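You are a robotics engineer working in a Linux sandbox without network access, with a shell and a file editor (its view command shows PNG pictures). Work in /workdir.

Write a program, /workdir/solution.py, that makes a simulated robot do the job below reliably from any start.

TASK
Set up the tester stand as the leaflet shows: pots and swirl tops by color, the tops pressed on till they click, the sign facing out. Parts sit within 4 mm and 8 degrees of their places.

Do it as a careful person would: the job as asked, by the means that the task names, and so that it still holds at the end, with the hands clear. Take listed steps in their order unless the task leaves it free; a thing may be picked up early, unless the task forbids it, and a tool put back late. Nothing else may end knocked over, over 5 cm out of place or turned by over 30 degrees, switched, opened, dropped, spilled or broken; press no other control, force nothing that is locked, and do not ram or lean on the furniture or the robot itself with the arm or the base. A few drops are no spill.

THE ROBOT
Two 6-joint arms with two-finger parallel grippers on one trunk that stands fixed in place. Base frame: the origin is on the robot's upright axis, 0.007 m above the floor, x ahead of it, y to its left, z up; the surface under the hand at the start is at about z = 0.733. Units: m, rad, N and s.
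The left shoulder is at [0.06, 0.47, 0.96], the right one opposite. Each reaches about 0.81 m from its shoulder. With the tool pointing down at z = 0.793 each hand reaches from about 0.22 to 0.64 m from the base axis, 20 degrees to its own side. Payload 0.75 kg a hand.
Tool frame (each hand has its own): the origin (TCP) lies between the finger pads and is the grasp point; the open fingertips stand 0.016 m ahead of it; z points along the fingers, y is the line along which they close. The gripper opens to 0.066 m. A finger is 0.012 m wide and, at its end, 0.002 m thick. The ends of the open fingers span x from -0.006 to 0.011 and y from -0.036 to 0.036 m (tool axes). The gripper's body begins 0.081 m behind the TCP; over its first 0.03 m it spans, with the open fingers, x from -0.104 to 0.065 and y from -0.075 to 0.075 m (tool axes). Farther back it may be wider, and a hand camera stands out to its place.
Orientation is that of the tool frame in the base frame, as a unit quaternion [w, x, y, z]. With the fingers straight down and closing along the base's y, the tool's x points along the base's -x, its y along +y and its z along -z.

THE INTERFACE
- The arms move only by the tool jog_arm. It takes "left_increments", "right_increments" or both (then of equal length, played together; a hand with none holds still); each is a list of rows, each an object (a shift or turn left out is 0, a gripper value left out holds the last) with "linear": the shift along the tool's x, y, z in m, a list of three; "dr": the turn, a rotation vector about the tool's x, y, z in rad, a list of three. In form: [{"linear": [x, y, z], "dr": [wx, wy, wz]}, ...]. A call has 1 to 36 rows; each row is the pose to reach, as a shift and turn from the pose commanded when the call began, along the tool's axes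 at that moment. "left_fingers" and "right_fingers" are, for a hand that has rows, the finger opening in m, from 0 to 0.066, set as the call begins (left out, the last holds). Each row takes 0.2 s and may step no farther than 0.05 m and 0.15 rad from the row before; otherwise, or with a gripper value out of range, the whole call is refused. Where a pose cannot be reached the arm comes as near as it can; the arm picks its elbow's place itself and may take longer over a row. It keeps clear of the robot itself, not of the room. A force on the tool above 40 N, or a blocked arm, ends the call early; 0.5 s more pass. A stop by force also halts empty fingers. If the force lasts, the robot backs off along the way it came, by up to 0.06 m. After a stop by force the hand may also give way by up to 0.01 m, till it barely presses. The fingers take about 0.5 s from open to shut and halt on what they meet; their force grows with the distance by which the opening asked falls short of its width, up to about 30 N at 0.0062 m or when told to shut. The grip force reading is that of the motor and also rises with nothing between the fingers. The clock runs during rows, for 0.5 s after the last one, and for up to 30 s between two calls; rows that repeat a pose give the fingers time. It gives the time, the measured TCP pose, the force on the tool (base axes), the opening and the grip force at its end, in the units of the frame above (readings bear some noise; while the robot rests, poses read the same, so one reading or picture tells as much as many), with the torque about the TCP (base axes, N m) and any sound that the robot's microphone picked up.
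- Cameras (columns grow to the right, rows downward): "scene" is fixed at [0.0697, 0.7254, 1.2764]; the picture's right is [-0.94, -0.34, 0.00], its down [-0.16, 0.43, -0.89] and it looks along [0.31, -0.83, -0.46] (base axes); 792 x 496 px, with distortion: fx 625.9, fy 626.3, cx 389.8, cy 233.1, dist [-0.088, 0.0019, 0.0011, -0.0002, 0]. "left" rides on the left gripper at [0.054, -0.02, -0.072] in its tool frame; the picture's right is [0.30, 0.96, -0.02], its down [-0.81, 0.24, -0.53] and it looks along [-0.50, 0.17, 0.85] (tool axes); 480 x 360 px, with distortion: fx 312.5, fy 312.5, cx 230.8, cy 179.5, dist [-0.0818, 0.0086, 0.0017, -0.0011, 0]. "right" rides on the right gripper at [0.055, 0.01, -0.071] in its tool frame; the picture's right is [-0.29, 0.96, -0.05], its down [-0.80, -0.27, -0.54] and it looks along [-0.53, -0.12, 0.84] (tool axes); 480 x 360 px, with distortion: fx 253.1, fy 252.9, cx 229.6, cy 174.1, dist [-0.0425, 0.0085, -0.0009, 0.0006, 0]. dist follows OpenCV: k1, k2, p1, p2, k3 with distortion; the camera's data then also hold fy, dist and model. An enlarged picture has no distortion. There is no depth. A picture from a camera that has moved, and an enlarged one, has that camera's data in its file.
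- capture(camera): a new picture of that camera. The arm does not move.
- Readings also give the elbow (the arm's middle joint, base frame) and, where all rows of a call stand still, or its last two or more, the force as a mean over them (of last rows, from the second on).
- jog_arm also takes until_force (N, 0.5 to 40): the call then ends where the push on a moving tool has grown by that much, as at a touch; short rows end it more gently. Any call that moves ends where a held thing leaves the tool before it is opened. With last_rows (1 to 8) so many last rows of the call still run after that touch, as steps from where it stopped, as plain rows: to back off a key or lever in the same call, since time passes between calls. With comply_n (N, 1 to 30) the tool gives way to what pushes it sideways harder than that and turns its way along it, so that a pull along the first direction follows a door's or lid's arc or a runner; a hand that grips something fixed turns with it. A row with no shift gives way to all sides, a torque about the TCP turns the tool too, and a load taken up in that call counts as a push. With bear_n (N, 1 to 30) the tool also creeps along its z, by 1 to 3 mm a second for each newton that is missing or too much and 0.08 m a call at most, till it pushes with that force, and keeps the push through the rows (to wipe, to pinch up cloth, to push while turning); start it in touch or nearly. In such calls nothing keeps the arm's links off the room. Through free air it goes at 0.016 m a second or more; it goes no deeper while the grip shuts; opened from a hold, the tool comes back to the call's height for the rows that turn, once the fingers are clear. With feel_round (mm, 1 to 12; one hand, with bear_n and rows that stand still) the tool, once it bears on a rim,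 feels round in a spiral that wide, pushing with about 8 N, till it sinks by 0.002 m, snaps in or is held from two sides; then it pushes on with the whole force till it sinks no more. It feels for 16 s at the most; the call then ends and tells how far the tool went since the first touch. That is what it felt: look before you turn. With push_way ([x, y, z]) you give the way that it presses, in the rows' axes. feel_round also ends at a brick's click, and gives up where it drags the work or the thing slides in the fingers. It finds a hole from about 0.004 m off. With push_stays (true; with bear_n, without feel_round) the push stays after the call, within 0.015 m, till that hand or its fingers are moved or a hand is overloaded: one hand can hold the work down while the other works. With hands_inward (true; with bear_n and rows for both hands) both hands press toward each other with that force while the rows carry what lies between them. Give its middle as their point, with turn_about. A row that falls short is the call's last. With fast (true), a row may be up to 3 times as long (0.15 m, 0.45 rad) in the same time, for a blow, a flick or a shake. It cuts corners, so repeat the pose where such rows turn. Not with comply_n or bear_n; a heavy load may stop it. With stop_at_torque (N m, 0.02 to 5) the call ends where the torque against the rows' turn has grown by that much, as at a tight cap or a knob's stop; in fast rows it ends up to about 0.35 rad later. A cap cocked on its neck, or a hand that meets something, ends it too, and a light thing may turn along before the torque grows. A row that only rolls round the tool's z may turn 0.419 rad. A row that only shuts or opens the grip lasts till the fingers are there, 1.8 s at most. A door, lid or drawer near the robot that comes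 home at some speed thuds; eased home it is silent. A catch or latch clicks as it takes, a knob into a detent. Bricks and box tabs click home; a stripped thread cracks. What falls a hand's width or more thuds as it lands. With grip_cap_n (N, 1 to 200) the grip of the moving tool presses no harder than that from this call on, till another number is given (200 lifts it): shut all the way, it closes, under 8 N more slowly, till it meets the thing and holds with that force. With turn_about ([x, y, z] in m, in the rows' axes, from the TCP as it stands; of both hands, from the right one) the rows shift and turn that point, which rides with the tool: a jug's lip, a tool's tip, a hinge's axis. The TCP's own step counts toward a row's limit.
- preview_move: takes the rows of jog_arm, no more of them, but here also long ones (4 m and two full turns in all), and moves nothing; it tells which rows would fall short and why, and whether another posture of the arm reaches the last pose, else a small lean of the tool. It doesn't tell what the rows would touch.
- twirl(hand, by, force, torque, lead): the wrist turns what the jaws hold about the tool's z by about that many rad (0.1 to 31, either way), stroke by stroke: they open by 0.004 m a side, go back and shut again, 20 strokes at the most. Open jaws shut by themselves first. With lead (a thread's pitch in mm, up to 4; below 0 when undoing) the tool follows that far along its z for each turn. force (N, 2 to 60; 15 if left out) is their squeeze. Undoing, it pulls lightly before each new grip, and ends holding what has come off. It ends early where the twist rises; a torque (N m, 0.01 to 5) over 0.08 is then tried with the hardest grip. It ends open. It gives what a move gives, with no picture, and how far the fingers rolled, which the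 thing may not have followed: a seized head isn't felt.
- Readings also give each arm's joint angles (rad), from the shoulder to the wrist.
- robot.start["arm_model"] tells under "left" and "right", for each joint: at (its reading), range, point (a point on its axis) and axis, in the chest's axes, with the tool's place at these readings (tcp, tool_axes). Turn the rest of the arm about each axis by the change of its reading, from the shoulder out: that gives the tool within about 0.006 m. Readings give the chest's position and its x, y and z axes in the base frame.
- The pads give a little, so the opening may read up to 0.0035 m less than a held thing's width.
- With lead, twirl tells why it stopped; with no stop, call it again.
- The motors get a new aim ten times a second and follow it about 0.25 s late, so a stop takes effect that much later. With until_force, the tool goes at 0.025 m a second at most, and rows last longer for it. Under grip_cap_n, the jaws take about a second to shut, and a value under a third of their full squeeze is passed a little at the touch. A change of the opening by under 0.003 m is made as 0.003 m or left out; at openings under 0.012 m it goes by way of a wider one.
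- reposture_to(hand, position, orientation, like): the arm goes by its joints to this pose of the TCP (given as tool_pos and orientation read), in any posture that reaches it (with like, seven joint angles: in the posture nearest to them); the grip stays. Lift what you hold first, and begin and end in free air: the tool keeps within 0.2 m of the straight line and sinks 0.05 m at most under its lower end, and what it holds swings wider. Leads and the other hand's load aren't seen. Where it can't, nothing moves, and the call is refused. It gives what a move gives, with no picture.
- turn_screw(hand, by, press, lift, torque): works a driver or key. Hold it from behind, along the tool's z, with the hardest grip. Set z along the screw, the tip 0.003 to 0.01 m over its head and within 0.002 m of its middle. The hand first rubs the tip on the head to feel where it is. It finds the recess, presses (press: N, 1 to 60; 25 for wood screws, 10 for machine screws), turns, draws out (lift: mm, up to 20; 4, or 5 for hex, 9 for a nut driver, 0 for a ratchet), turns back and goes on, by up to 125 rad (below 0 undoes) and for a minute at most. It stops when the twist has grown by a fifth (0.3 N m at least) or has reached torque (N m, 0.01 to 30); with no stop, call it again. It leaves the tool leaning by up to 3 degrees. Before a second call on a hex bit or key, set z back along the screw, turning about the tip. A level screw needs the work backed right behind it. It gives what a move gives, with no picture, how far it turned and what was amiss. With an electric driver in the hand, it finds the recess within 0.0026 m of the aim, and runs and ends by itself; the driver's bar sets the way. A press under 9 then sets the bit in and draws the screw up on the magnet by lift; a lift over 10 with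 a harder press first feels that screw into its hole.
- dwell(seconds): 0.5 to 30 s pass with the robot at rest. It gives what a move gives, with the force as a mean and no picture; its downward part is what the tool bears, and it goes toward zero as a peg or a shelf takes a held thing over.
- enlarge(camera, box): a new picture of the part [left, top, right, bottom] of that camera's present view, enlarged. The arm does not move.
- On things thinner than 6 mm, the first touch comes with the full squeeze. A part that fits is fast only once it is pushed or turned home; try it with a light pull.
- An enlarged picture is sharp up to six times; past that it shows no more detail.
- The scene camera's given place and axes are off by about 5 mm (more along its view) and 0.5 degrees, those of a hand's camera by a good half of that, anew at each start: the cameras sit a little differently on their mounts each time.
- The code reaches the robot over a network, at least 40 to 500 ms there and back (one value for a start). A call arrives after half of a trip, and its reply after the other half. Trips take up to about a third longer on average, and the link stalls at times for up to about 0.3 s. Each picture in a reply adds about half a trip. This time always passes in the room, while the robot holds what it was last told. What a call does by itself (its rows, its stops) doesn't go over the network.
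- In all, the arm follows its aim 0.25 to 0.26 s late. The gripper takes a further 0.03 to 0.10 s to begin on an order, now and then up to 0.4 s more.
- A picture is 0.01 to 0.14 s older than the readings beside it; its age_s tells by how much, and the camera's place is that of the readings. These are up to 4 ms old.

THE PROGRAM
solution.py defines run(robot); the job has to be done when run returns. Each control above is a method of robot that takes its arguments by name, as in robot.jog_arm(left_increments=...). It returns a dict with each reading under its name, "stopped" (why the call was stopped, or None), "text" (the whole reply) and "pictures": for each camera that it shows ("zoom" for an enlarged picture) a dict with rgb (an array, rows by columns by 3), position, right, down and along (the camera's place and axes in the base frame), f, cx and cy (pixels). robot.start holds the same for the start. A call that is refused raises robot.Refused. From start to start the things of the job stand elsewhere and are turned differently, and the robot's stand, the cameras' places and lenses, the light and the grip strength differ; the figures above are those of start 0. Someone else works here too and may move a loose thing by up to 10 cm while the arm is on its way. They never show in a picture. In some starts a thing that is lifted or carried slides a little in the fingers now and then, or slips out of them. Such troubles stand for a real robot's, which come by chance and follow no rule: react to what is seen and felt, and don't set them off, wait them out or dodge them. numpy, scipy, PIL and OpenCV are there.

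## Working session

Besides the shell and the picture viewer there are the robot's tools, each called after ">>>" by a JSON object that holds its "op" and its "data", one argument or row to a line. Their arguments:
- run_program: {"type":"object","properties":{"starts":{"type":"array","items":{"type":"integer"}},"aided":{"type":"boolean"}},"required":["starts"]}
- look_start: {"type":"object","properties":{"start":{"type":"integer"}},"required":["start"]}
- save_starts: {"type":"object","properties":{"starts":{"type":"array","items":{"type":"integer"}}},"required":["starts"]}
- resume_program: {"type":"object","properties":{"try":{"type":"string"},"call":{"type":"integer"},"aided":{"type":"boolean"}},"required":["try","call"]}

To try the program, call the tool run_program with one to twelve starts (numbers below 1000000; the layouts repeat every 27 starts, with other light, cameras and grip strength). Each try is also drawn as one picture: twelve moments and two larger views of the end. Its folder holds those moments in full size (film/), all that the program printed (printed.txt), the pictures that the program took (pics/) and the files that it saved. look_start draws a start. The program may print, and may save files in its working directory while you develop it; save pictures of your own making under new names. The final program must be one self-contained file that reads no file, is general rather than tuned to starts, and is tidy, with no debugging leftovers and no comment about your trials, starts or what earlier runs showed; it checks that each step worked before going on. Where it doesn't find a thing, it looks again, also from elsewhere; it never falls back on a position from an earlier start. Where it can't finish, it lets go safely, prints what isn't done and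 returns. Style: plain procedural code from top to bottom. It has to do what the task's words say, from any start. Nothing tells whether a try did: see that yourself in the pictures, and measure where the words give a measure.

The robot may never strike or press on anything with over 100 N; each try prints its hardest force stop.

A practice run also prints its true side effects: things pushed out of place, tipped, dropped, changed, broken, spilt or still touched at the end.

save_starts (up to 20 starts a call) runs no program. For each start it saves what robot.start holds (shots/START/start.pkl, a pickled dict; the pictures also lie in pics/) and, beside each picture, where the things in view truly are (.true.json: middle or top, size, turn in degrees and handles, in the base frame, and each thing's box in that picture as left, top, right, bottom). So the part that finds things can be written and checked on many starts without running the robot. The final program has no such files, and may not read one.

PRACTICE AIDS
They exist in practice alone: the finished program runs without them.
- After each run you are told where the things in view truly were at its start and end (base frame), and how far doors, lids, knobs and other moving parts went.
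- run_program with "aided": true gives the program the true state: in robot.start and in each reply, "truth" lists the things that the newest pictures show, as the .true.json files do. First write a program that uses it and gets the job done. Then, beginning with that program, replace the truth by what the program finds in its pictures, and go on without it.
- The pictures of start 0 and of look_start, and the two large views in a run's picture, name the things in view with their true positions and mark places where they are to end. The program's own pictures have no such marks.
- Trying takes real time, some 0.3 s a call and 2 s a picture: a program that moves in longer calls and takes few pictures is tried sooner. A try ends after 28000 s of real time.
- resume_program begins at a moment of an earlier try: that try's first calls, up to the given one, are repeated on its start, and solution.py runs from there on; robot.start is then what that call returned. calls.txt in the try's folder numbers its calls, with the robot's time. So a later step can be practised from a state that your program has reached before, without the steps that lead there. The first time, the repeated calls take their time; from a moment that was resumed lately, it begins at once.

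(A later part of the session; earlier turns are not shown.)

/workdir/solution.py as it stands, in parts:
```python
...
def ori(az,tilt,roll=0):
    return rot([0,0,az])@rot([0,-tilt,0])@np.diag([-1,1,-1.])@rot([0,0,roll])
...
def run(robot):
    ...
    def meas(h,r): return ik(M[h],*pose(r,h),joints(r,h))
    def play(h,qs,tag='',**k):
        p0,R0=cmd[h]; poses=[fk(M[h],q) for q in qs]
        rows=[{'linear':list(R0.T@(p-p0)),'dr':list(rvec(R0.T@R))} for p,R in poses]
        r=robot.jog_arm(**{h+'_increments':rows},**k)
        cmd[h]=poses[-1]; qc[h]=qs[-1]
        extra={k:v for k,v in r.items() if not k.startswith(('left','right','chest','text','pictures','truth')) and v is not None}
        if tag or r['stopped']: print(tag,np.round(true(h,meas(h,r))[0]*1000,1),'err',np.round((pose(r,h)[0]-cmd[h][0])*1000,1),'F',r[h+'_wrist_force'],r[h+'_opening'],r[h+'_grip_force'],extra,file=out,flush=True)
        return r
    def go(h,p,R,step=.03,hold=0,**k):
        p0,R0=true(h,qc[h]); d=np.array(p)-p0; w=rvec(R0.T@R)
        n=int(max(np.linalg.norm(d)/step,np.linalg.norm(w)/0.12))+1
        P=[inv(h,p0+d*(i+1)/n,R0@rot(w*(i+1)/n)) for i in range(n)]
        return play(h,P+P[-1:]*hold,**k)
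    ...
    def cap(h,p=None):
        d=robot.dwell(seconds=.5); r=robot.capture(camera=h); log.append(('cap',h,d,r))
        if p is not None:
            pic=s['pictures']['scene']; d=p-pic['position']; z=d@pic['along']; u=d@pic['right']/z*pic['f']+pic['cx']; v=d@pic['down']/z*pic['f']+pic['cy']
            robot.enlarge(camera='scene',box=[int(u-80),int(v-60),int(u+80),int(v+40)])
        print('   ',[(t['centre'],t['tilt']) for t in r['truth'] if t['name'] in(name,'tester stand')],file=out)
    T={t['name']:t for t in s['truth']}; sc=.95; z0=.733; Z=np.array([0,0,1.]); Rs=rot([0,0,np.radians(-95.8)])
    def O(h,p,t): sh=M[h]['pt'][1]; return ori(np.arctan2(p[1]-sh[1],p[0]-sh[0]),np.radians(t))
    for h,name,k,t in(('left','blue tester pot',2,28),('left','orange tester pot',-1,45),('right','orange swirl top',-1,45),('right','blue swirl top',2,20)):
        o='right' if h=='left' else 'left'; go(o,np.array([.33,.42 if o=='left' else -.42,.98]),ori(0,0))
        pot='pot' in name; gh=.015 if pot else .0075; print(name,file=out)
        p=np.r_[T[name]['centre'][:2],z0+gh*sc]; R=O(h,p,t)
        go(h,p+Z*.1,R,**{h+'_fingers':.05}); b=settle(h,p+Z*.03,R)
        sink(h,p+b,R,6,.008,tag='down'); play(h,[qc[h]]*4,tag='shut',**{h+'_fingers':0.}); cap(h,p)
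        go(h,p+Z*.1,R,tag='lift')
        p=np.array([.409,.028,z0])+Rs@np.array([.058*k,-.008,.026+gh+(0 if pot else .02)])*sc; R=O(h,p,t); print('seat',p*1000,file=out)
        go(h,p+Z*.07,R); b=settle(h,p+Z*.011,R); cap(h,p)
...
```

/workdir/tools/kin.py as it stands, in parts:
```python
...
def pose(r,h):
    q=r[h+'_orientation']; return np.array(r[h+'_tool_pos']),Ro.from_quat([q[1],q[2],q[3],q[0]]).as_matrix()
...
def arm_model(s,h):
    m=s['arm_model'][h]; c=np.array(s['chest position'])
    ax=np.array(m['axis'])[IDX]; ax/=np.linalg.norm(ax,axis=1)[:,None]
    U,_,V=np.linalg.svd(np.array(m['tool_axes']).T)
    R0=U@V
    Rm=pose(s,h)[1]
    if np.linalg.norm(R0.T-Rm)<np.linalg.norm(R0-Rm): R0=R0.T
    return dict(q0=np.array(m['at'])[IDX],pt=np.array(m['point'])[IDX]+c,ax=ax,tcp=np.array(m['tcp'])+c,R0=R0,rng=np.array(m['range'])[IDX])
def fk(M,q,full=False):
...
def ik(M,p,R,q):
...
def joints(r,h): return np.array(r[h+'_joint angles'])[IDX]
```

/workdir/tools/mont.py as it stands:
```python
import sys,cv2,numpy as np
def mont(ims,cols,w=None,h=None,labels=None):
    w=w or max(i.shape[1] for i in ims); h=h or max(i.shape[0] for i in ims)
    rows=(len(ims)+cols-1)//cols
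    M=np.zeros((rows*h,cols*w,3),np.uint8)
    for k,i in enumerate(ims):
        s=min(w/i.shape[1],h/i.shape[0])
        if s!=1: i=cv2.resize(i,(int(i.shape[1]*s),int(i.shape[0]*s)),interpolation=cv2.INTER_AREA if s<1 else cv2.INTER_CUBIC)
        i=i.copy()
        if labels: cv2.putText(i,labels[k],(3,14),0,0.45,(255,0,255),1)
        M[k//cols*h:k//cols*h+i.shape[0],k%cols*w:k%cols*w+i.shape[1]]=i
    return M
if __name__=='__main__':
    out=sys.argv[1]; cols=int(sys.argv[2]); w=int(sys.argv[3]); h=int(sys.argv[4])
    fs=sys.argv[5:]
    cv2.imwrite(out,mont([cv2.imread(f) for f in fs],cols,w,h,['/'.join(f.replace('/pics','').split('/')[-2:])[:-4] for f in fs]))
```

View /workdir/tmp/m.png

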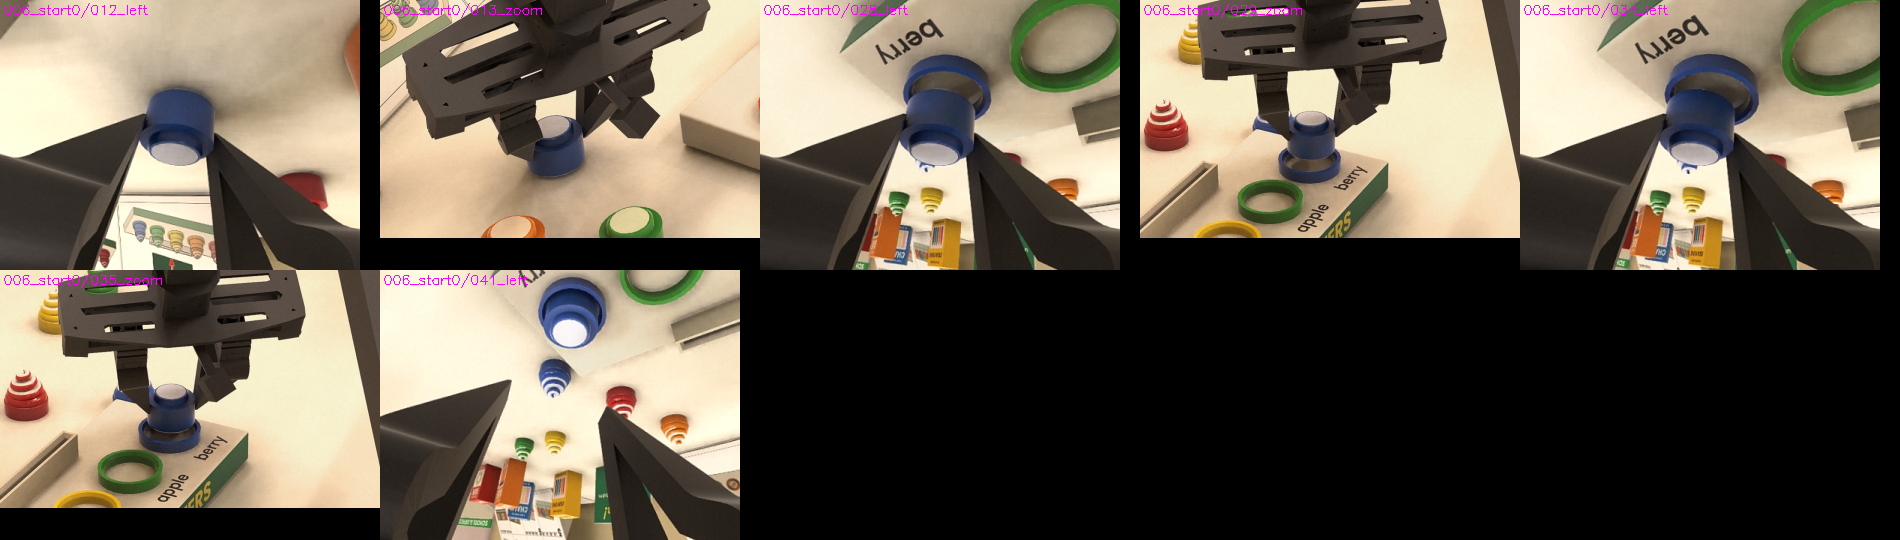

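```bash
cd /workdir; cat > tmp/a.py <<'E'
import sys; sys.path.insert(0,'tools')
from kin import *
np.set_printoptions(linewidth=220,suppress=True,precision=2)
def gtorque(P,A,p,R):
    coms=[(0.5*(P[1]+P[2]),0.8,1),(0.5*(P[2]+P[4]),0.75,2),(P[4]+0.06*R[:,2],0.2,4),(p-0.1*R[:,2]-0.01*R[:,0],0.6,5)]
    return np.array([sum(A[j]@np.cross(c-P[j],[0,0,-9.8*m]) for c,m,k in coms if k>=j) for j in range(6)])
for st in(0,5,8):
  s,log=pickle.load(open(f'runs/004_start{st}/log.pkl','rb'))
  for h in('left','right'):
    M=arm_model(s,h); D=[];prev=None;sg=np.zeros(6)
    for l in log:
        if l[1]!=h or l[0]!='dwell':continue
        r=l[3]; q=ik(M,*pose(r,h),joints(r,h)); p,R,J,P,A=fk(M,q,True)
        tau=J.T@np.r_[r[h+'_mean force'],r[h+'_torque']]
        if prev is not None: D.append((q-l[2],tau,gtorque(P,A,p,R),q-prev))
        prev=q
    e,t,g,dq=[np.array(a) for a in zip(*D)]; print(st,h,end=' ')
    for j in range(6):
        X=np.c_[e[:,j],g[:,j]] if j in(1,2,4) else e[:,j:j+1]; k=np.linalg.lstsq(X,t[:,j],rcond=None)[0]; print(k,'(%.2f)'%(t[:,j]-X@k).std(),end=' ')
    print()
    if h=='left' and st!=5:
      for j in(1,2):
        o=np.argsort(g[:,j]); print('  j',j,' '.join('%.1f%s%.0f'%(g[i,j],'>' if dq[i,j]>0 else '<',e[i,j]*1000) for i in o))
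E
python3 tmp/a.py
```

```text
0 left [14.16] (0.10) [-15.27   0.03] (0.18) [102.23  -0.03] (0.80) [1.23] (0.08) [16.84 -0.87] (0.64) [4.43] (0.04) 
  j 1 2.9<1 3.0<2 3.9<4 3.9<4 3.9<3 4.2<10 4.6<5 4.8<8 4.8<7 5.3<10 5.4>-14 5.6<12 5.8>-14 6.0>-9 6.0>-9 6.4>-3 6.5>-6 6.5>-8 6.7>-9 7.1>-5 7.4>-5 7.4>-10 7.7>-9 8.0>-6 8.3>-6
  j 2 2.9>-4 2.9>-6 3.0>-9 3.0>-1 3.1>-2 3.1<15 3.2>-3 3.2<10 3.2<17 3.2<3 3.2<6 3.2<13 3.3<13 3.3<-1 3.3<10 3.3<7 3.4>-4 3.4>4 3.4>-5 3.5<-0 3.5<18 3.5<5 3.5<13 3.6>2 3.6<7
0 right [8.71] (0.09) [-2.09  0.06] (0.38) [61.6  0.2] (1.11) [0.3] (0.05) [46.   -0.56] (0.86) [3.42] (0.03) 
5 left [21.67] (0.09) [-21.1    0.03] (0.16) [123.71  -0.1 ] (0.72) [2.22] (0.06) [ 6.48 -0.12] (0.78) [2.78] (0.04) 
5 right [22.79] (0.11) [-12.66   0.05] (0.29) [85.03  0.17] (1.01) [5.59] (0.06) [87.6  -2.11] (0.67) [3.72] (0.03) 
8 left [24.26] (0.11) [2.79 0.04] (0.24) [67.1   0.01] (0.87) [0.98] (0.08) [42.79  0.21] (0.60) [0.85] (0.04) 
  j 1 1.9<-1 2.2<3 2.8<0 3.0<7 3.4<4 3.6<9 3.8<-9 4.1<7 4.2>-8 4.2<10 4.4<10 4.8>-10 4.9>-9 5.1<12 5.1<13 5.6>-13 5.6>-7 5.7<14 5.8>-11 6.7>-12 7.0>-9 7.6>-6 7.7>-3 8.4>8 8.6>3
  j 2 2.8>-7 2.9>-4 3.0>-6 3.0>-2 3.1<13 3.1<11 3.1<17 3.2<14 3.2>-2 3.3<12 3.3>-6 3.3>-3 3.3>-3 3.3<13 3.4<12 3.4>-6 3.5<16 3.5>-1 3.5<1 3.5<-11 3.6>-4 3.6<8 3.6<18 3.6>3 3.7<-5
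8 right [22.77] (0.08) [-1.2   0.04] (0.19) [95.74  0.03] (0.84) [2.86] (0.06) [39.34 -0.66] (0.63) [2.5] (0.03) 
```

```bash
cd /workdir
python3 - <<'E'
s=open('solution.py').read()
open('tools/exp6.py','w').write(s)
a=s.index("    for h,name,k,t in")
s=s[:a]+'''    h='left'; go('right',np.array([.33,-.42,.98]),ori(0,0))
    p=np.array([.5,-.03,.83]); r=go(h,p,O(h,p,35),hold=5); q0=qc[h].copy()
    def rec(tag,r): log.append((tag,qc[h].copy(),joints(r,h),meas(h,r),r[h+'_wrist_force'],r[h+'_torque'],r['t']))
    for i in range(8): rec('hold',play(h,[q0]))
    for j in(0,1,2,4,3):
        for a in list(np.arange(1,15)*.003)+list(.042-np.arange(1,19)*.003):
            q=q0.copy(); q[j]+=a*(-1 if j==1 else 1); rec('j%d'%j,play(h,[q]))
        play(h,[q0])
        for k in range(10):
            q=q0.copy(); q[j]+=.03*(k%2==0)*(-1 if j==1 else 1); rec('r%d'%j,play(h,[q]*3))
    for p,t in(([.33,.25,z0+.002],10),([.545,0.02,z0+.002],35)):
        p=np.array(p); R=O(h,p,t); go(h,p+Z*.1,R,left_fingers=0.); go(h,p+Z*.02,R); go(h,p,R,step=.004)
        for d in(.005,.01,.015,.02,.025,.03,.04,.05,.06,.07):
            r=go(h,p-Z*d,R,step=.004,hold=2,tag='press %.0f'%(d*1000)); rec('press',r)
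            if r['stopped'] or np.linalg.norm(r[h+'_wrist_force'])>28: break
        go(h,p+Z*.02,R,step=.01); go(h,p+Z*.1,R)
    go(h,p+Z*.004,R,step=.01)
    r=play(h,[qc[h]]*20,tag='bear',bear_n=25); print(r['text'][-300:],file=out)
    r=play(h,[qc[h]]*3,tag='after'); go(h,p+Z*.1,R,tag='up',hold=3)
    pickle.dump((s,log),open('log.pkl','wb')); out.close()
'''
open('solution.py','w').write(s)
E
```

```text
(no output)
```

>>> {"op": "run_program", "data": {
  "starts": [0],
  "aided": true
}}

```text
start 0: the program ran to its end; ended at 235 s after 247 calls; force stops 0; side effects: none; picture: runs/007_start0/film.png
truly, at the start (base frame, m): tester stand middle [0.409, 0.028, 0.754], turned -96.0 degrees; red tester pot middle [0.623, 0.268, 0.745], turned 57.0 degrees; orange tester pot middle [0.504, 0.277, 0.745], turned 157.0 degrees; yellow tester pot middle [0.236, 0.118, 0.745], turned 159.0 degrees; green tester pot middle [0.451, 0.25, 0.745], turned -105.0 degrees; blue tester pot middle [0.535, 0.201, 0.745], turned -68.0 degrees; tester sign middle [0.685, -0.217, 0.788], turned -80.0 degrees; red swirl top middle [0.518, -0.119, 0.75], turned -99.0 degrees; orange swirl top middle [0.602, -0.092, 0.75], turned 158.0 degrees; yellow swirl top middle [0.557, -0.254, 0.75], turned -119.0 degrees; green swirl top middle [0.548, -0.317, 0.75], turned 118.0 degrees; blue swirl top middle [0.445, -0.151, 0.75], turned -28.0 degrees; shelf divider middle [0.464, -0.429, 0.764], turned -85.0 degrees; shelf divider middle [0.497, -0.458, 0.764], turned -77.0 degrees; glue stick pack middle [0.612, -0.425, 0.778], turned -68.0 degrees; shelf divider middle [0.507, -0.513, 0.764], turned -81.0 degrees
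truly, at the end (base frame, m): tester stand middle [0.409, 0.028, 0.754], turned -96.0 degrees; red tester pot middle [0.623, 0.268, 0.745], turned 57.0 degrees; orange tester pot middle [0.504, 0.277, 0.745], turned 157.0 degrees; yellow tester pot middle [0.236, 0.118, 0.745], turned 159.0 degrees; green tester pot middle [0.451, 0.25, 0.745], turned -105.0 degrees; blue tester pot middle [0.535, 0.201, 0.745], turned -68.0 degrees; tester sign middle [0.685, -0.217, 0.788], turned -80.0 degrees; red swirl top middle [0.518, -0.119, 0.75], turned -99.0 degrees; orange swirl top middle [0.602, -0.092, 0.75], turned 158.0 degrees; yellow swirl top middle [0.557, -0.254, 0.75], turned -119.0 degrees; green swirl top middle [0.548, -0.317, 0.75], turned 118.0 degrees; blue swirl top middle [0.445, -0.151, 0.75], turned -28.0 degrees; leaflet middle [0.766, 0.053, 0.857], turned -82.0 degrees; shelf divider middle [0.464, -0.429, 0.764], turned -85.0 degrees; shelf divider middle [0.497, -0.458, 0.764], turned -77.0 degrees; shelf divider middle [0.507, -0.513, 0.764], turned -81.0 degrees
```

```bash
cd /workdir; cat runs/007_start0/out.txt | tr -s ' '; cat > tmp/a.py <<'E'
import pickle,numpy as np
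s,log=pickle.load(open('runs/007_start0/log.pkl','rb')); q0=log[0][1]
print([np.round((l[2]-q0)*1000).astype(int).tolist() for l in log if l[0]=='hold'])
for j in(0,1,2,4,3):
    for k in 'jr':
        L=[l for l in log if l[0]==f'{k}{j}']
        if j==0: print('cmd',' '.join('%3.0f'%((l[1][j]-q0[j])*1000) for l in L))
        print(k,j,' '.join('%3.0f'%((l[2][j]-q0[j])*1000*(-1 if j==1 else 1)) for l in L),'others',np.round(np.ptp([l[2] for l in L],axis=0)*1000))
E
python3 tmp/a.py
```

```text
press 5 [331.6 243.4 735.6] err [ 1.6 -6.3 5.6] F [-1.2, 0.1, 4.4] 0.0 22.9 {'t': 204.1}
press 10 [331.7 243.5 735.4] err [ 1.7 -6.3 10.4] F [-6.5, 6.2, 27.8] 0.0 23.1 {'t': 205.5}
press 5 [547.7 21.2 737.3] err [2.7 1.2 7.3] F [-5.7, 6.1, 6.9] 0.0 22.8 {'t': 214.9}
press 10 [549.2 19.7 737.4] err [ 4.1 -0.2 12.4] F [-7.7, 6.8, 10.3] 0.0 22.8 {'t': 216.2}
press 15 [550.8 18. 737.3] err [ 5.7 -1.8 17.2] F [-10.5, 10.6, 14.1] 0.0 22.8 {'t': 217.6}
press 20 [552.5 16.5 737.2] err [ 7.2 -3.2 22.1] F [-10.8, 9.6, 17.0] 0.0 22.8 {'t': 219.0}
press 25 [553.8 15.2 737.2] err [ 8.5 -4.4 27.1] F [-12.4, 12.2, 20.4] 0.0 23.1 {'t': 220.3}
press 30 [555.6 13.6 737.2] err [10.2 -5.9 32. ] F [-14.2, 13.5, 22.3] 0.0 22.8 {'t': 221.7}
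bear [569.8 -1. 736.9] err [ 24.7 -20.8 -2.2] F [-13.0, 13.1, 20.4] 0.0 22.9 {'t': 231.6}
force: 0.1
right_joint angles: [0.187, -0.23, 0.0, 2.046, 0.007, 1.316, 0.124]
right_elbow: [0.0499, -0.4721, 1.266]
left joints allow a turn about the tool's z of: [2.967, -2.967]
chest position: [-0.0006, 0.0001, 0.9601]
chest axes: [[1.0, 0.0, 0.0006], [0.0, 1.0, -0.0002], [-0.0006, 0.0002, 1.0]]
after [569.8 -1. 736.9] err [ 24.7 -20.8 -2.2] F [-13.0, 12.7, 19.9] 0.0 22.2 {'t': 232.8}
up [561.6 7.6 788.7] err [ 17.1 -12.8 -46.1] F [4.8, -3.5, -2.6] 0.0 23.2 {'t': 234.7}
[[3, 0, 1, -3, 6, 8], [3, 0, 1, -3, 6, 8], [3, 0, 1, -3, 6, 8], [3, 0, 1, -3, 6, 8], [3, 0, 1, -3, 6, 8], [3, 0, 1, -3, 6, 8], [3, 0, 1, -3, 6, 8], [3, 0, 1, -3, 6, 8]]
cmd   3   6   9  12  15  18  21  24  27  30  33  36  39  42  39  36  33  30  27  24  21  18  15  12   9   6   3   0  -3  -6  -9 -12
j 0   3   3   3   4   8  11  15  17  20  24  25  31  32  38  38  38  38  38  32  29  25  24  22  18  15  13   8   4   4  -1  -4  -8 others [46.  0.  3. 15.  9. 16.]
cmd  30   0  30   0  30   0  30   0  30   0
r 0  27   3  29   1  29   1  24   1  27   3 others [28.  2.  2.  9.  7.  3.]
j 1  -2  -2  -2  -2  -2  -2  -2  -2  -2   2   7   7  14  14  14  14  14  14  14  14  14  14  14  14  14  12   7   5   2  -2  -4  -4 others [ 0. 18.  5. 11. 18.  7.]
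r 1  10  10   8   8   8   8   8   7   7   7 others [0. 3. 0. 9. 9. 4.]
j 2  -1  -1  -1  -1   8  10  10  10  10  13  15  20  27  29  25  25  24  22  22  17  10  10   8   6   6  -3  -3  -4 -10 -10 -13 -18 others [ 0.  7. 47. 14. 21.  5.]
r 2  13   1  17  -3  25   1  22   4  24   1 others [ 0.  0. 28.  7. 12.  2.]
j 4   6   9  11  16  27  27  29  30  30  30  41  41  41  56  48  48  48  41  41  43  36  27  27  23  23  16  16  20  13   6   6 -10 others [ 0.  0. 11. 14. 66.  9.]
r 4  32  16  37   8  34  11  43  13  30   9 others [ 0.  0.  0. 18. 35. 15.]
j 3  -1  -1   8   9   9  20  20  20  27  30  30  30  48  41  41  41  41  41  36  32  29  23  23  20  15  15  11   4   4  -3  -3  -8 others [ 0.  0.  0. 56. 10.  0.]
r 3  32  -1  34   9  30   1  29   1  18  -1 others [ 0.  0.  0. 35.  7. 10.]
```

```bash
cd /workdir; cat > tmp/a.py <<'E'
import sys; sys.path.insert(0,'tools')
from kin import *
np.set_printoptions(linewidth=220,suppress=True,precision=2)
s,log=pickle.load(open('runs/007_start0/log.pkl','rb')); M=arm_model(s,'left')
for l in log:
    if l[0]=='press':
        p,R,J,P,A=fk(M,l[2],True); c=p+R@[.008,0,.016]
        print(np.round((l[2]-l[1])*1000),np.cross(A,c-P)@l[4],J.T@np.r_[l[4],l[5]],l[2])
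E
python3 tmp/a.py
```

```text
[  6. -13.  -9.  32.   6. -23.] [ 0.24 -1.31 -0.29  0.05  0.07  0.01] [ 0.23 -1.29 -0.28  0.06  0.09  0.01] [ 0.68  0.41  2.24  0.05  0.3  -0.04]
[  5. -30.  -6.  32.  18. -25.] [-0.22 -7.68 -0.59 -0.03  0.96 -0.  ] [-0.25 -7.53 -0.45 -0.02  1.1   0.02] [ 0.68  0.41  2.24  0.05  0.29 -0.04]
[ -5. -12.  -5.   9.  17.  -1.] [-0.44 -2.68  0.21 -0.06  0.69 -0.  ] [-0.5  -2.67  0.22 -0.02  0.7   0.05] [ 0.73  1.    1.11  0.03  0.42 -0.02]
[ -5. -17.  -7.  11.  16.  -2.] [ 0.11 -4.5  -0.44  0.02  0.62  0.  ] [ 0.09 -4.48 -0.42  0.04  0.65  0.03] [ 0.73  1.01  1.1   0.03  0.41 -0.02]
[ -5. -23. -11.  11.  20.  -2.] [-0.5  -6.01 -0.37 -0.06  0.97 -0.  ] [-0.54 -6.02 -0.38 -0.03  0.96  0.04] [ 0.73  1.02  1.09  0.03  0.41 -0.02]
[ -5. -29. -12.  15.  17.  -6.] [ 0.13 -8.08 -1.67  0.03  0.5   0.  ] [ 0.09 -8.02 -1.61  0.02  0.56  0.01] [ 0.73  1.02  1.09  0.04  0.4  -0.02]
[ -5. -37. -10.  15.  17.  -6.] [-0.44 -9.7  -2.01 -0.04  0.56 -0.  ] [-0.43 -9.64 -1.96 -0.04  0.62 -0.  ] [ 0.73  1.02  1.08  0.04  0.39 -0.02]
[ -5. -44. -14.  15.  18.  -6.] [ -0.27 -10.54  -2.1   -0.01   0.67  -0.  ] [ -0.3  -10.49  -2.04   0.     0.72   0.03] [ 0.73  1.03  1.07  0.04  0.38 -0.02]
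```

```bash
cd /workdir
mkdir -p src; cat > src/a_head.py <<'E'
"""Sets up the lip balm tester stand: pots into their rings, tops pressed on, sign into its slot.

The hand cameras find the parts by fitting their outlines. One Kalman filter holds the poses of all
parts together with the table's height, the kit's size and the errors of the arms and cameras.
"""
import itertools

import cv2
import numpy as np
from scipy.spatial.transform import Rotation

HANDS = ("left", "right")
OTHER = {"left": "right", "right": "left"}
SIDE = {"left": 1, "right": -1}
UP = np.array([0.0, 0.0, 1.0])
EYE = np.eye(3)

PINCH = np.array([0.0035, 0.0, 0.014])  # where the fingertips hold a part, in the tool frame
STIFFNESS = np.array([43, 265, 227, 10.4, 37, 10.4])  # N m / rad, shoulder to wrist
WIDE = 0.066

arms = {}
things = {}
world = {}


class Setback(Exception):
    """A step did not work out and may be tried again."""


def rot(vector):
    return Rotation.from_rotvec(vector).as_matrix()


def rotvec(matrix):
    return Rotation.from_matrix(matrix).as_rotvec()


def about(axis, angle):
    return rot(np.multiply.outer(angle, EYE[axis]))


def norm(vector):
    return np.linalg.norm(vector, axis=-1)


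E
cat > src/b_arm.py <<'E'
# ---------------------------------------------------------------- arm model

def forward(hand, q):
    """Pinch point, tool axes, joint points and joint axes at the joint angles q."""
    upper, fore, tool = arms[hand]["lengths"]
    point, R, points, axes = arms[hand]["shoulder"], EYE, [], []
    turns = rot(q[:, None] * EYE[[2, 1, 1, 2, 1, 2]])
    for axis, turn, length in zip((2, 1, 1, 2, 1, 2), turns, (0, upper, fore, 0, tool, 0)):
        points.append(point)
        axes.append(R[:, axis])
        R = R @ turn
        point = point + length * R[:, 2]
    return point + R @ PINCH, R, np.array(points), np.array(axes)


def jacobian(hand, q, at=None):
    p, _, points, axes = forward(hand, q)
    return np.vstack([np.cross(axes, (p if at is None else at) - points).T, axes.T])


def inverse(hand, p, R):
    """Joint angles for one pose or many; beyond reach the elbow comes out straight."""
    upper, fore, tool = arms[hand]["lengths"]
    wrist = p - R @ (PINCH + tool * UP) - arms[hand]["shoulder"]
    waist = np.arctan2(wrist[..., 1], wrist[..., 0])
    elbow = np.arccos(np.clip((norm(wrist) ** 2 - upper ** 2 - fore ** 2) / (2 * upper * fore), -1, 1))
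    shoulder = (np.arctan2(norm(wrist[..., :2]), wrist[..., 2])
                - np.arctan2(fore * np.sin(elbow), upper + fore * np.cos(elbow)))
    W = np.swapaxes(about(2, waist) @ about(1, shoulder + elbow), -1, -2) @ R
    roll = (np.arctan2(W[..., 1, 2], W[..., 0, 2]) + np.pi / 2) % np.pi - np.pi / 2
    W = about(2, -roll) @ W
    pitch = np.arctan2(W[..., 0, 2], W[..., 2, 2])
    spin = np.arctan2(W[..., 1, 0], W[..., 1, 1])
    return np.stack([waist, shoulder, elbow, roll, pitch, spin], -1)


def joint_step(hand, q, shift, turn, damping=0.03):
    """The joint change that makes the shift, and as much of the turn as comes cheaply."""
    weights = np.array([1, 1, 1, 0.04, 0.04, 0.04])
    J = jacobian(hand, q) * weights[:, None]
    return np.linalg.solve(J.T @ J + damping ** 2 * np.eye(6), J.T @ (np.r_[shift, turn] * weights))


def set_up_arm(start, hand):
    model = {key: np.array(value) for key, value in start["arm_model"][hand].items()}
    real = norm(model["axis"]) > 0.5
    points, tcp = model["point"][real] + start["chest position"], model["tcp"] + start["chest position"]
    w, x, y, z = start[hand + "_orientation"]
    read = Rotation.from_quat([x, y, z, w]).as_matrix()
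    R = rot(rotvec(min(model["tool_axes"], model["tool_axes"].T, key=lambda axes: np.abs(axes - read).sum())))
    arm = arms[hand] = {"shoulder": points[1], "lengths": norm(np.diff([*points[[1, 2, 4]], tcp], axis=0))}
    q = inverse(hand, tcp + R @ PINCH, R)
    arm["signs"] = np.sign(np.sum(forward(hand, q)[3] * model["axis"][real], axis=1))
    arm["zero"] = q - arm["signs"] * model["at"][real]
    arm["limits"] = np.sort(arm["zero"] + arm["signs"] * model["range"][real].T, axis=0)
    arm.update(command=q, in_step=True, holds=None)
    read_arm(start, hand)


def read_arm(reply, hand):
    arm = arms[hand]
    q = arm["zero"] + arm["signs"] * np.delete(reply[hand + "_joint angles"], 2)
    p, R, _, _ = forward(hand, q)
    arm["reading"] = q + joint_step(hand, q, reply[hand + "_tool_pos"] + R @ PINCH - p, np.zeros(3), 0.1)
    arm["opening"] = reply[hand + "_opening"]
    arm["force"] = np.array(reply[hand + "_wrist_force"])


def joints(hand):
    """The true joint angles: the readings with their estimated offsets."""
    return arms[hand]["reading"] + value(hand + " joints")


def tool(hand):
    return forward(hand, joints(hand))[:2]


E
cat > src/c_move.py <<'E'
# ---------------------------------------------------------------- motion

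def play(hand, path, fingers=None):
    """Commands a list of true joint angles, one a row."""
    arm = arms[hand]
    for first in range(0, len(path), 36):
        rows = [q - value(hand + " joints") for q in path[first:first + 36]]
        p0, R0, _, _ = forward(hand, arm["command"])
        poses = [forward(hand, q)[:2] for q in rows]
        order = {hand + "_increments": [
            {"linear": (R0.T @ (p - R @ PINCH - p0) + PINCH).tolist(), "dr": rotvec(R0.T @ R).tolist()}
            for p, R in poses]}
        if fingers is not None:
            order[hand + "_fingers"] = float(fingers)
        reply = world["robot"].jog_arm(**order)
        for each in HANDS:
            read_arm(reply, each)
        arm["command"] = rows[-1]
        arm["click"] = "click" in reply["text"]
        log_play(hand, reply)  # DEBUG
        if reply["stopped"]:
            arm.update(command=arm["reading"], in_step=False)
            raise Setback(f"the {hand} arm was stopped: {reply['stopped']}")


def commanded(hand):
    return arms[hand]["command"] + value(hand + " joints")


def grip(hand, opening):
    play(hand, [commanded(hand)] * 4, opening)


def line(hand, q0, q1, step):
    """Joint angles from q0 to q1 with the pinch point on a straight line."""
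    p0, p1 = forward(hand, q0)[0], forward(hand, q1)[0]
    fine = []
    for share in np.linspace(0, 1, 3 + int(np.abs(q1 - q0).max() / 0.08)):
        q = q0 + share * (q1 - q0)
        R = forward(hand, q)[1]
        for _ in range(2):
            p, now, _, _ = forward(hand, q)
            q = q + joint_step(hand, q, p0 + share * (p1 - p0) - p, rotvec(R @ now.T))
        fine.append(q)
    places, axes = zip(*(forward(hand, q)[:2] for q in fine))
    turns = [norm(rotvec(a.T @ b)) for a, b in zip(axes, axes[1:])]
    rows = np.r_[0, np.cumsum(np.max([norm(np.diff(places, axis=0)) / step, np.array(turns) / 0.12,
                                      np.abs(np.diff(fine, axis=0)).max(axis=1) / 0.16], axis=0))]
    marks = np.linspace(0, rows[-1], int(rows[-1]) + 2)[1:]
    return list(np.array([np.interp(marks, rows, column) for column in np.array(fine).T]).T)


def move(hand, poses, step=0.035, fingers=None):
    """Goes through the poses in straight lines."""
    path = [commanded(hand)]
    for p, R in poses:
        path += line(hand, path[-1], inverse(hand, p, R), step)
    play(hand, path[1:] + path[-1:] * 2, fingers)
    expect_lag(hand)


def expect_lag(hand):
    """How far the command must lead each joint against friction: going down (row 0) and up (row 1) in angle."""
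    reach = norm((forward(hand, joints(hand))[2][4] - arms[hand]["shoulder"])[:2])
    arms[hand]["lag"] = np.array([[-4, -max(5, 60 * (reach - 0.2)), -9, -3, -6, -5], [4, 6, 4, 3, 2, 5]]) / 1000


def nudge(hand, shift, R):
    """One small step with the friction allowed for; what it falls short by is learnt for the next."""
    q, lag = joints(hand), arms[hand]["lag"]
    step = joint_step(hand, q, shift, rotvec(R @ tool(hand)[1].T))
    way = np.clip(step / 0.002, -1, 1)
    ramp(hand, q + step + lag.mean(axis=0) + way * (lag[1] - lag[0]) / 2)
    short = np.clip(step - (joints(hand) - q), -0.012, 0.012)
    lag += short * (0.35 + 0.2 * np.array([-way, way]))


def ramp(hand, q, step=0.025):
    q0 = commanded(hand)
    play(hand, list(np.linspace(q0, q, int(np.abs(q - q0).max() / step) + 2)[1:]))


def servo(hand, p, R, across=0.001, height=0.0015, tries=14, sink=0.012):
    """Steps the pinch point to p; it sinks only while it is roughly in line."""
    for count in range(tries):
        error = p - tool(hand)[0]
        if norm(error[:2]) < across and abs(error[2]) < height:
            log(f"servo {count} {np.round(error * 1000, 1)} turn {np.round(np.degrees(rotvec(R @ tool(hand)[1].T)), 1)}")  # DEBUG
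            return True
        error[2] = max(error[2], -sink, min(0, error[2] + 2 * (norm(error[:2]) - 0.002)))
        nudge(hand, error, R)
    log(f"servo FAILED {np.round((p - tool(hand)[0]) * 1000, 1)} F {arms[hand]['force']} lag {np.round(arms[hand]['lag'] * 1000).tolist()}")  # DEBUG
    return False


def bear(hand, q, force):
    """Leans on what the hand touches at the joint angles q with this force, through the joints' springs."""
    torque = jacobian(hand, q)[:3].T @ force
    lag = arms[hand]["lag"]
    ramp(hand, q + torque / STIFFNESS + lag.mean(axis=0) + np.clip(torque, -1, 1) * (lag[1] - lag[0]) / 2, 0.012)


E
cat > src/z_debug.py <<'E'
# DEBUG-BEGIN
import pickle, time
DBG = {"out": None, "t": 0, "views": [], "truth": {}, "calls": 0}


def log(*a):
    if DBG["out"] is None:
        DBG["out"] = open("out.txt", "w")
    print(f"[{DBG['t']:.0f}]", *a, file=DBG["out"], flush=True)


def log_play(hand, reply):
    DBG["t"] = reply["t"]
    extra = {k: v for k, v in reply.items() if not k.startswith(("left", "right", "chest", "text", "pictures", "truth")) and v is not None and k != "t"}
    if extra:
        log("EVENT", hand, extra)
    with open("moves.txt", "a") as f:
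        print(reply["t"], hand, np.round(tool(hand)[0] * 1000, 1), np.round((arms[hand]["command"] - arms[hand]["reading"]) * 1000), arms[hand]["force"], arms[hand]["opening"], np.round(joints(hand), 2), file=f)
# DEBUG-END
E
cat src/a_head.py src/b_arm.py src/c_move.py src/z_debug.py > solution.py; cat >> solution.py <<'E'
OFF={'left joints':np.radians([-0.43,0.36,-0.46,1.25,0.27,-0.77]),'right joints':np.radians([-0.25,-0.01,0.02,0.02,0.94,3.21])}
def value(k): return OFF[k]
def run(robot):
    s=robot.start; world['robot']=robot
    for h in HANDS: set_up_arm(s,h); log(arms[h]['signs'],arms[h]['zero'].round(4),arms[h]['lengths'])
    def cap(h,p=None):
        r=robot.capture(camera=h)
        if p is not None:
            pic=s['pictures']['scene']; d=p-pic['position']; z=d@pic['along']; u=d@pic['right']/z*pic['f']+pic['cx']; v=d@pic['down']/z*pic['f']+pic['cy']
            robot.enlarge(camera='scene',box=[int(u-80),int(v-55),int(u+80),int(v+55)])
        log('   ',[(t['centre'],t['tilt']) for t in r['truth'] if t['name'] in(name,'tester stand')])
    def say(h,tag): log(tag,np.round(tool(h)[0]*1000,1),arms[h]['force'],arms[h]['opening'])
    T={t['name']:t for t in s['truth']}; sc=.95; z0=.733; Z=UP; Rs=about(2,np.radians(-95.8)); D=np.diag([-1,1,-1.])
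    def O(h,p,t): sh=arms[h]['shoulder']; return about(2,np.arctan2(p[1]-sh[1],p[0]-sh[0]))@about(1,np.pi-np.radians(t))
    for h,name,k,t in(('left','blue tester pot',2,28),('left','orange tester pot',-1,20),('right','orange swirl top',-1,42),('right','blue swirl top',2,15)):
        o=OTHER[h]; move(o,[(np.array([.33,.42*SIDE[o],.98]),D)])
        pot='pot' in name; gh=.015 if pot else .0075; log(name)
        p=np.r_[T[name]['centre'][:2],z0+gh*sc]; R=O(h,p,t); p0=p
        move(h,[(p+Z*.1,R),(p+Z*.04,R)],fingers=.05); servo(h,p+Z*.02,R,.002,.004); servo(h,p,R)
        grip(h,0); off=tool(h)[0]-p; off-=R[:,1]*(off@R[:,1]); off=R.T@off; say(h,'shut'); R0=R
        p=np.array([.409,.028,z0])+Rs@np.array([.058*k,-.008,.026+gh+(0 if pot else .02)])*sc; R=O(h,p,t); p=p+R@off; log('seat',p*1000)
        move(h,[(p0+Z*.12,R0),(p+Z*.08,R),(p+Z*.03,R)]); servo(h,p+Z*.011,R); cap(h,p)
        servo(h,p,R,.002,.001,6,.006); say(h,'in')
        if not pot:
            q=joints(h); expect_lag(h)
            for F in(4,8,12,16,20,24,28,32):
                bear(h,q,-Z*F); say(h,'F%d'%F)
                if arms[h]['click']: break
            cap(h,p); bear(h,joints(h),0*Z); say(h,'relax')
        grip(h,.044); move(h,[(p+Z*.08,R)],.015); cap(h)
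    name='tester sign'; h='left'; p=np.array([.409,.028,z0])+Rs@np.array([-.02,.043,.036])*sc; R=Rs@about(1,np.pi-.3)
    move('right',[(np.array([.33,-.42,.98]),D)])
    move(h,[(p+Z*.1,R),(p+Z*.04,R)],fingers=.028); servo(h,p+Z*.015,R); servo(h,p,R); grip(h,0); say(h,'slot')
    servo(h,p+np.array([-.01,.01,0]),R,.002,.002,4); say(h,'drag'); cap(h,p); bear(h,joints(h),0*Z); grip(h,.028); move(h,[(p+Z*.1,R),(np.array([.33,.42,.98]),D)])
    h='right'; Rs=about(2,np.radians(-80))
    p=np.array([.685,-.217,.838-.009]); R=Rs@about(0,np.radians(19))@np.diag([1,-1,-1.]); log(inverse(h,p,R))
    move(h,[(np.array([.6,-.22,.9]),R),(p+Z*.035,R)],fingers=.025); servo(h,p+Z*.02,R); cap(h,p)
    servo(h,p,R); grip(h,0); say(h,'shut'); cap(h,p)
    for d in(.01,.02,.03,.04): servo(h,p+Z*d,R,.003,.003,4); say(h,'up')
    cap(h,p); move(h,[(p+Z*.06-np.array([.1,0,0]),Rs@np.diag([1,-1,-1.]))]); cap(h,p-np.array([.1,0,0]))
E
```

```text
(no output)
```

>>> {"op": "run_program", "data": {
  "starts": [0],
  "aided": true
}}

```text
start 0: the program ran to its end; ended at 190 s after 176 calls; force stops 0; side effects: try card is still touched; picture: runs/008_start0/film.png
truly, at the start (base frame, m): tester stand middle [0.409, 0.028, 0.754], turned -96.0 degrees; red tester pot middle [0.623, 0.268, 0.745], turned 57.0 degrees; orange tester pot middle [0.504, 0.277, 0.745], turned 157.0 degrees; yellow tester pot middle [0.236, 0.118, 0.745], turned 159.0 degrees; green tester pot middle [0.451, 0.25, 0.745], turned -105.0 degrees; blue tester pot middle [0.535, 0.201, 0.745], turned -68.0 degrees; tester sign middle [0.685, -0.217, 0.788], turned -80.0 degrees; red swirl top middle [0.518, -0.119, 0.75], turned -99.0 degrees; orange swirl top middle [0.602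, -0.092, 0.75], turned 158.0 degrees; yellow swirl top middle [0.557, -0.254, 0.75], turned -119.0 degrees; green swirl top middle [0.548, -0.317, 0.75], turned 118.0 degrees; blue swirl top middle [0.445, -0.151, 0.75], turned -28.0 degrees; shelf divider middle [0.464, -0.429, 0.764], turned -85.0 degrees; shelf divider middle [0.497, -0.458, 0.764], turned -77.0 degrees; glue stick pack middle [0.612, -0.425, 0.778], turned -68.0 degrees; shelf divider middle [0.507, -0.513, 0.764], turned -81.0 degrees
truly, at the end (base frame, m): tester stand middle [0.4, 0.037, 0.754], turned -96.0 degrees; red tester pot middle [0.623, 0.268, 0.745], turned 57.0 degrees; orange tester pot middle [0.398, 0.093, 0.769], turned 131.0 degrees; yellow tester pot middle [0.236, 0.118, 0.745], turned 159.0 degrees; green tester pot middle [0.451, 0.25, 0.745], turned -105.0 degrees; blue tester pot middle [0.381, -0.072, 0.769], turned -95.0 degrees; tester sign middle [0.58, -0.221, 0.837], turned -80.0 degrees; red swirl top middle [0.518, -0.119, 0.75], turned -99.0 degrees; orange swirl top middle [0.398, 0.093, 0.794], turned 177.0 degrees; yellow swirl top middle [0.557, -0.254, 0.75], turned -119.0 degrees; green swirl top middle [0.548, -0.317, 0.75], turned 118.0 degrees; blue swirl top middle [0.381, -0.072, 0.794], turned -16.0 degrees; crayon box middle [0.717, -0.364, 0.778], turned -76.0 degrees; glue stick pack middle [0.612, -0.425, 0.778], turned -68.0 degrees; shelf divider middle [0.464, -0.429, 0.764], turned -85.0 degrees; shelf divider middle [0.497, -0.458, 0.764], turned -77.0 degrees
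```

```bash
cd /workdir; cat runs/008_start0/out.txt | tr -s ' '; python3 tools/mont.py tmp/m.png 5 380 270 $(ls runs/008_start0/pics/*.png | tail -n +10)
```

```text
[0] [-1. 1. 1. -1. 1. -1.] [-0.0002 0.1962 -0.1964 0.0006 -0.0002 -0.001 ] [0.30587855 0.29993378 0.1997572 ]
[0] [1. 1. 1. 1. 1. 1.] [ 0.0003 0.1956 -0.1955 -0.0004 -0.0007 0.0012] [0.30581821 0.30005103 0.19974551]
[2] blue tester pot
[8] servo 3 [ 1.1 1.4 -1.5] turn [-0.1 -0.9 0.6]
[9] servo 2 [-0.2 0.9 -1.5] turn [ 0.4 -0.9 0.1]
[11] shut [535.4 200.1 748.4] [-3.3 1.4 1.1] 0.0307
[11] seat [390.70088595 -81.532237 773.11350873]
[20] servo 6 [ 0.8 -0.1 -0.9] turn [-0.5 -0.4 -0.1]
[20] [([0.409, 0.028, 0.754], 0), ([0.389, -0.082, 0.781], 1)]
[25] servo FAILED [-0.5 -0.5 -2.1] F [-9.8 15.9 14.8] lag [[-4.0, -21.0, -6.0, -8.0, -17.0, -1.0], [5.0, 19.0, 14.0, -2.0, -3.0, 5.0]]
[25] in [391.2 -81.1 775.2] [-9.8 15.9 14.8] 0.0304
[30] [([0.409, 0.028, 0.754], 0), ([0.39, -0.08, 0.769], 0)]
[31] orange tester pot
[37] servo 3 [-0.9 0.6 -3.1] turn [ 0.9 -0.5 0.2]
[39] servo 2 [-0. 0.8 -0.8] turn [ 0.2 -1. 0.6]
[41] shut [504.9 275.5 747.9] [-2.6 2.4 1.5] 0.0307
[41] seat [407.95231146 82.5334126 772.56387687]
[47] servo 3 [ 0.2 0.1 -0.2] turn [-0.6 -0.3 0.5]
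[47] [([0.409, 0.028, 0.754], 0), ([0.407, 0.082, 0.781], 1)]
[52] servo FAILED [-1. -0.4 -1.8] F [-7.7 10.4 16.8] lag [[-6.0, -10.0, -7.0, -3.0, -26.0, -6.0], [4.0, 26.0, 8.0, 2.0, -3.0, 3.0]]
[52] in [408.9 82.9 774.4] [-7.7 10.4 16.8] 0.0307
[56] [([0.409, 0.028, 0.754], 0), ([0.407, 0.083, 0.769], 0)]
[60] orange swirl top
[65] servo 2 [-0.9 -0.6 0.6] turn [-0. -0.7 0.2]
[68] servo 3 [-0.7 0.3 0.7] turn [ 0.6 -0.7 -0. ]
[69] shut [603.3 -91.3 740.4] [ 1.2 -0.1 0.1] 0.0312
[69] seat [407.78723666 84.83050563 784.08124686]
[75] servo 3 [ 0. -0.2 0.1] turn [ 0.5 -0.2 0.5]
[75] [([0.409, 0.028, 0.754], 0), ([0.407, 0.083, 0.806], 0)]
[77] servo 2 [ 0.8 -0.3 -0.7] turn [ 0.7 -0.2 0.1]
[77] in [407. 85.1 784.8] [-2. -1.9 1.7] 0.0312
[78] F4 [406.9 84.2 784.3] [-0.9 -0.1 6.8] 0.0312
[79] F8 [406.9 84.1 784.1] [0. 3.1 9.9] 0.0312
[80] F12 [406.5 84.1 783.9] [ 4.7 6.9 12.6] 0.0312
[81] F16 [406.4 83.4 783.8] [ 3.7 7.7 14.6] 0.0312
[82] EVENT right {'heard': 'snap'}
[82] F20 [406.3 82.7 782.8] [ 6.2 8.3 19.1] 0.0312
[83] F24 [405.7 82.3 782.5] [ 5.3 10.9 22.8] 0.0312
[84] F28 [405.4 82.3 782.4] [ 7.6 14.8 23.4] 0.0312
[85] F32 [405. 81.9 782.2] [ 8.4 14. 30.2] 0.0312
[85] [([0.409, 0.028, 0.754], 0), ([0.404, 0.08, 0.795], 6)]
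[87] relax [405.8 82.5 784.4] [-2.2 -3.4 0.9] 0.0312
[91] [([0.409, 0.028, 0.754], 0), ([0.407, 0.083, 0.794], 0)]
[92] blue swirl top
[97] servo 2 [-0. -0.1 -1.2] turn [ 0.3 -0.6 0.1]
[100] servo 4 [-0.3 -0.7 0.3] turn [ 0. -0.4 0.3]
[102] shut [ 445.2 -150.5 739.8] [ 2.1 1.5 -0.6] 0.0309
[102] seat [390.57651087 -80.54501486 783.51664206]
[107] servo 3 [-0. 0.9 0.3] turn [ 0.6 -0.4 0.2]
[107] [([0.409, 0.028, 0.754], 0), ([0.391, -0.082, 0.804], 3)]
[112] servo FAILED [-1.7 -1.7 -4. ] F [ 1. 0.3 12.6] lag [[-3.0, -12.0, -6.0, -1.0, -2.0, -8.0], [7.0, 20.0, 16.0, 7.0, 3.0, 2.0]]
[112] in [392.3 -78.9 787.5] [ 1. 0.3 12.6] 0.0309
[112] F4 [392. -79.6 787.8] [-0.1 -0.2 7.2] 0.0309
[113] F8 [391.7 -79.7 787.6] [-0.3 0.6 9.2] 0.0309
[114] F12 [390.9 -79.6 787.4] [ 0.7 0.7 14. ] 0.0309
[115] F16 [391.4 -80.4 787.1] [ 1.2 1.5 15.9] 0.0309
[116] F20 [391. -80.6 786.8] [ 4.1 3.9 17.1] 0.0309
[116] EVENT right {'heard': 'snap'}
[116] F24 [388.1 -82.7 781. ] [ 5.3 5.2 16.7] 0.0309
[117] F28 [387.9 -82.6 780.9] [ 6.3 8.1 18.3] 0.0309
[118] F32 [387. -83.4 778.9] [ 7.7 9.6 22. ] 0.0312
[118] [([0.409, 0.028, 0.754], 0), ([0.389, -0.082, 0.794], 2)]
[120] relax [387.4 -83.4 779.7] [-1.3 -1.5 -1. ] 0.0309
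[124] [([0.409, 0.028, 0.754], 0), ([0.39, -0.081, 0.794], 0)]
[134] servo 3 [-0.7 -0. -0. ] turn [-0.6 -0.6 -0.1]
[137] servo 4 [ 0. 0.2 -1.1] turn [-0.4 -0.6 -0.1]
[138] slot [451.6 42.7 768.3] [-1.5 2. -0.3] 0.0109
[142] servo FAILED [-1.2 0.6 -0.8] F [ 7.4 -7.5 -2.7] lag [[-7.0, -27.0, 3.0, -4.0, -6.0, -4.0], [3.0, 4.0, 24.0, 4.0, 4.0, 6.0]]
[142] drag [442.7 52.2 768. ] [ 7.4 -7.5 -2.7] 0.0109
[142] [([0.4, 0.037, 0.754], 0), ([0.685, -0.217, 0.788], 0)]
[150] [ 0.41418151 1.45439456 0. -0.07902472 1.36503544 -1.32756998]
[168] servo FAILED [ 3.4 1.4 15.1] F [ 7.5 3.2 -1.8] lag [[-11.0, -15.0, -31.0, -4.0, -12.0, -15.0], [1.0, 21.0, -3.0, 1.0, -5.0, 1.0]]
[168] [([0.4, 0.037, 0.754], 0), ([0.685, -0.217, 0.788], 0)]
[177] servo 9 [0.8 0.2 1.2] turn [-1. 2.1 -0.2]
[179] shut [ 684.2 -217.2 827.5] [4.5 2.9 4.1] 0.0057
[179] [([0.4, 0.037, 0.754], 0), ([0.685, -0.217, 0.788], 0)]
[181] servo 2 [-1.9 -1.3 -1.8] turn [-1.1 2.9 -0.4]
[181] up [ 686.9 -215.7 840.8] [-0.8 -0.1 0.9] 0.0018
[184] servo 3 [ 0.1 0.2 -1.6] turn [-1.3 3. -0.3]
[184] up [ 684.9 -217.2 850.6] [-0.3 -0.4 -1.6] 0.0018
[185] servo 1 [0.6 0.6 0.7] turn [-1.4 3.1 -0.2]
[185] up [ 684.4 -217.6 858.3] [ 0. 0.2 -2.7] 0.0018
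[188] servo 3 [1.1 1. 1.9] turn [-1.3 3.4 -0.4]
[188] up [ 683.9 -218. 867.1] [-6.4 -3.3 -0.7] 0.0018
[188] [([0.4, 0.037, 0.754], 0), ([0.702, -0.215, 0.828], 22)]
[190] [([0.4, 0.037, 0.754], 0), ([0.58, -0.221, 0.837], 3)]
```

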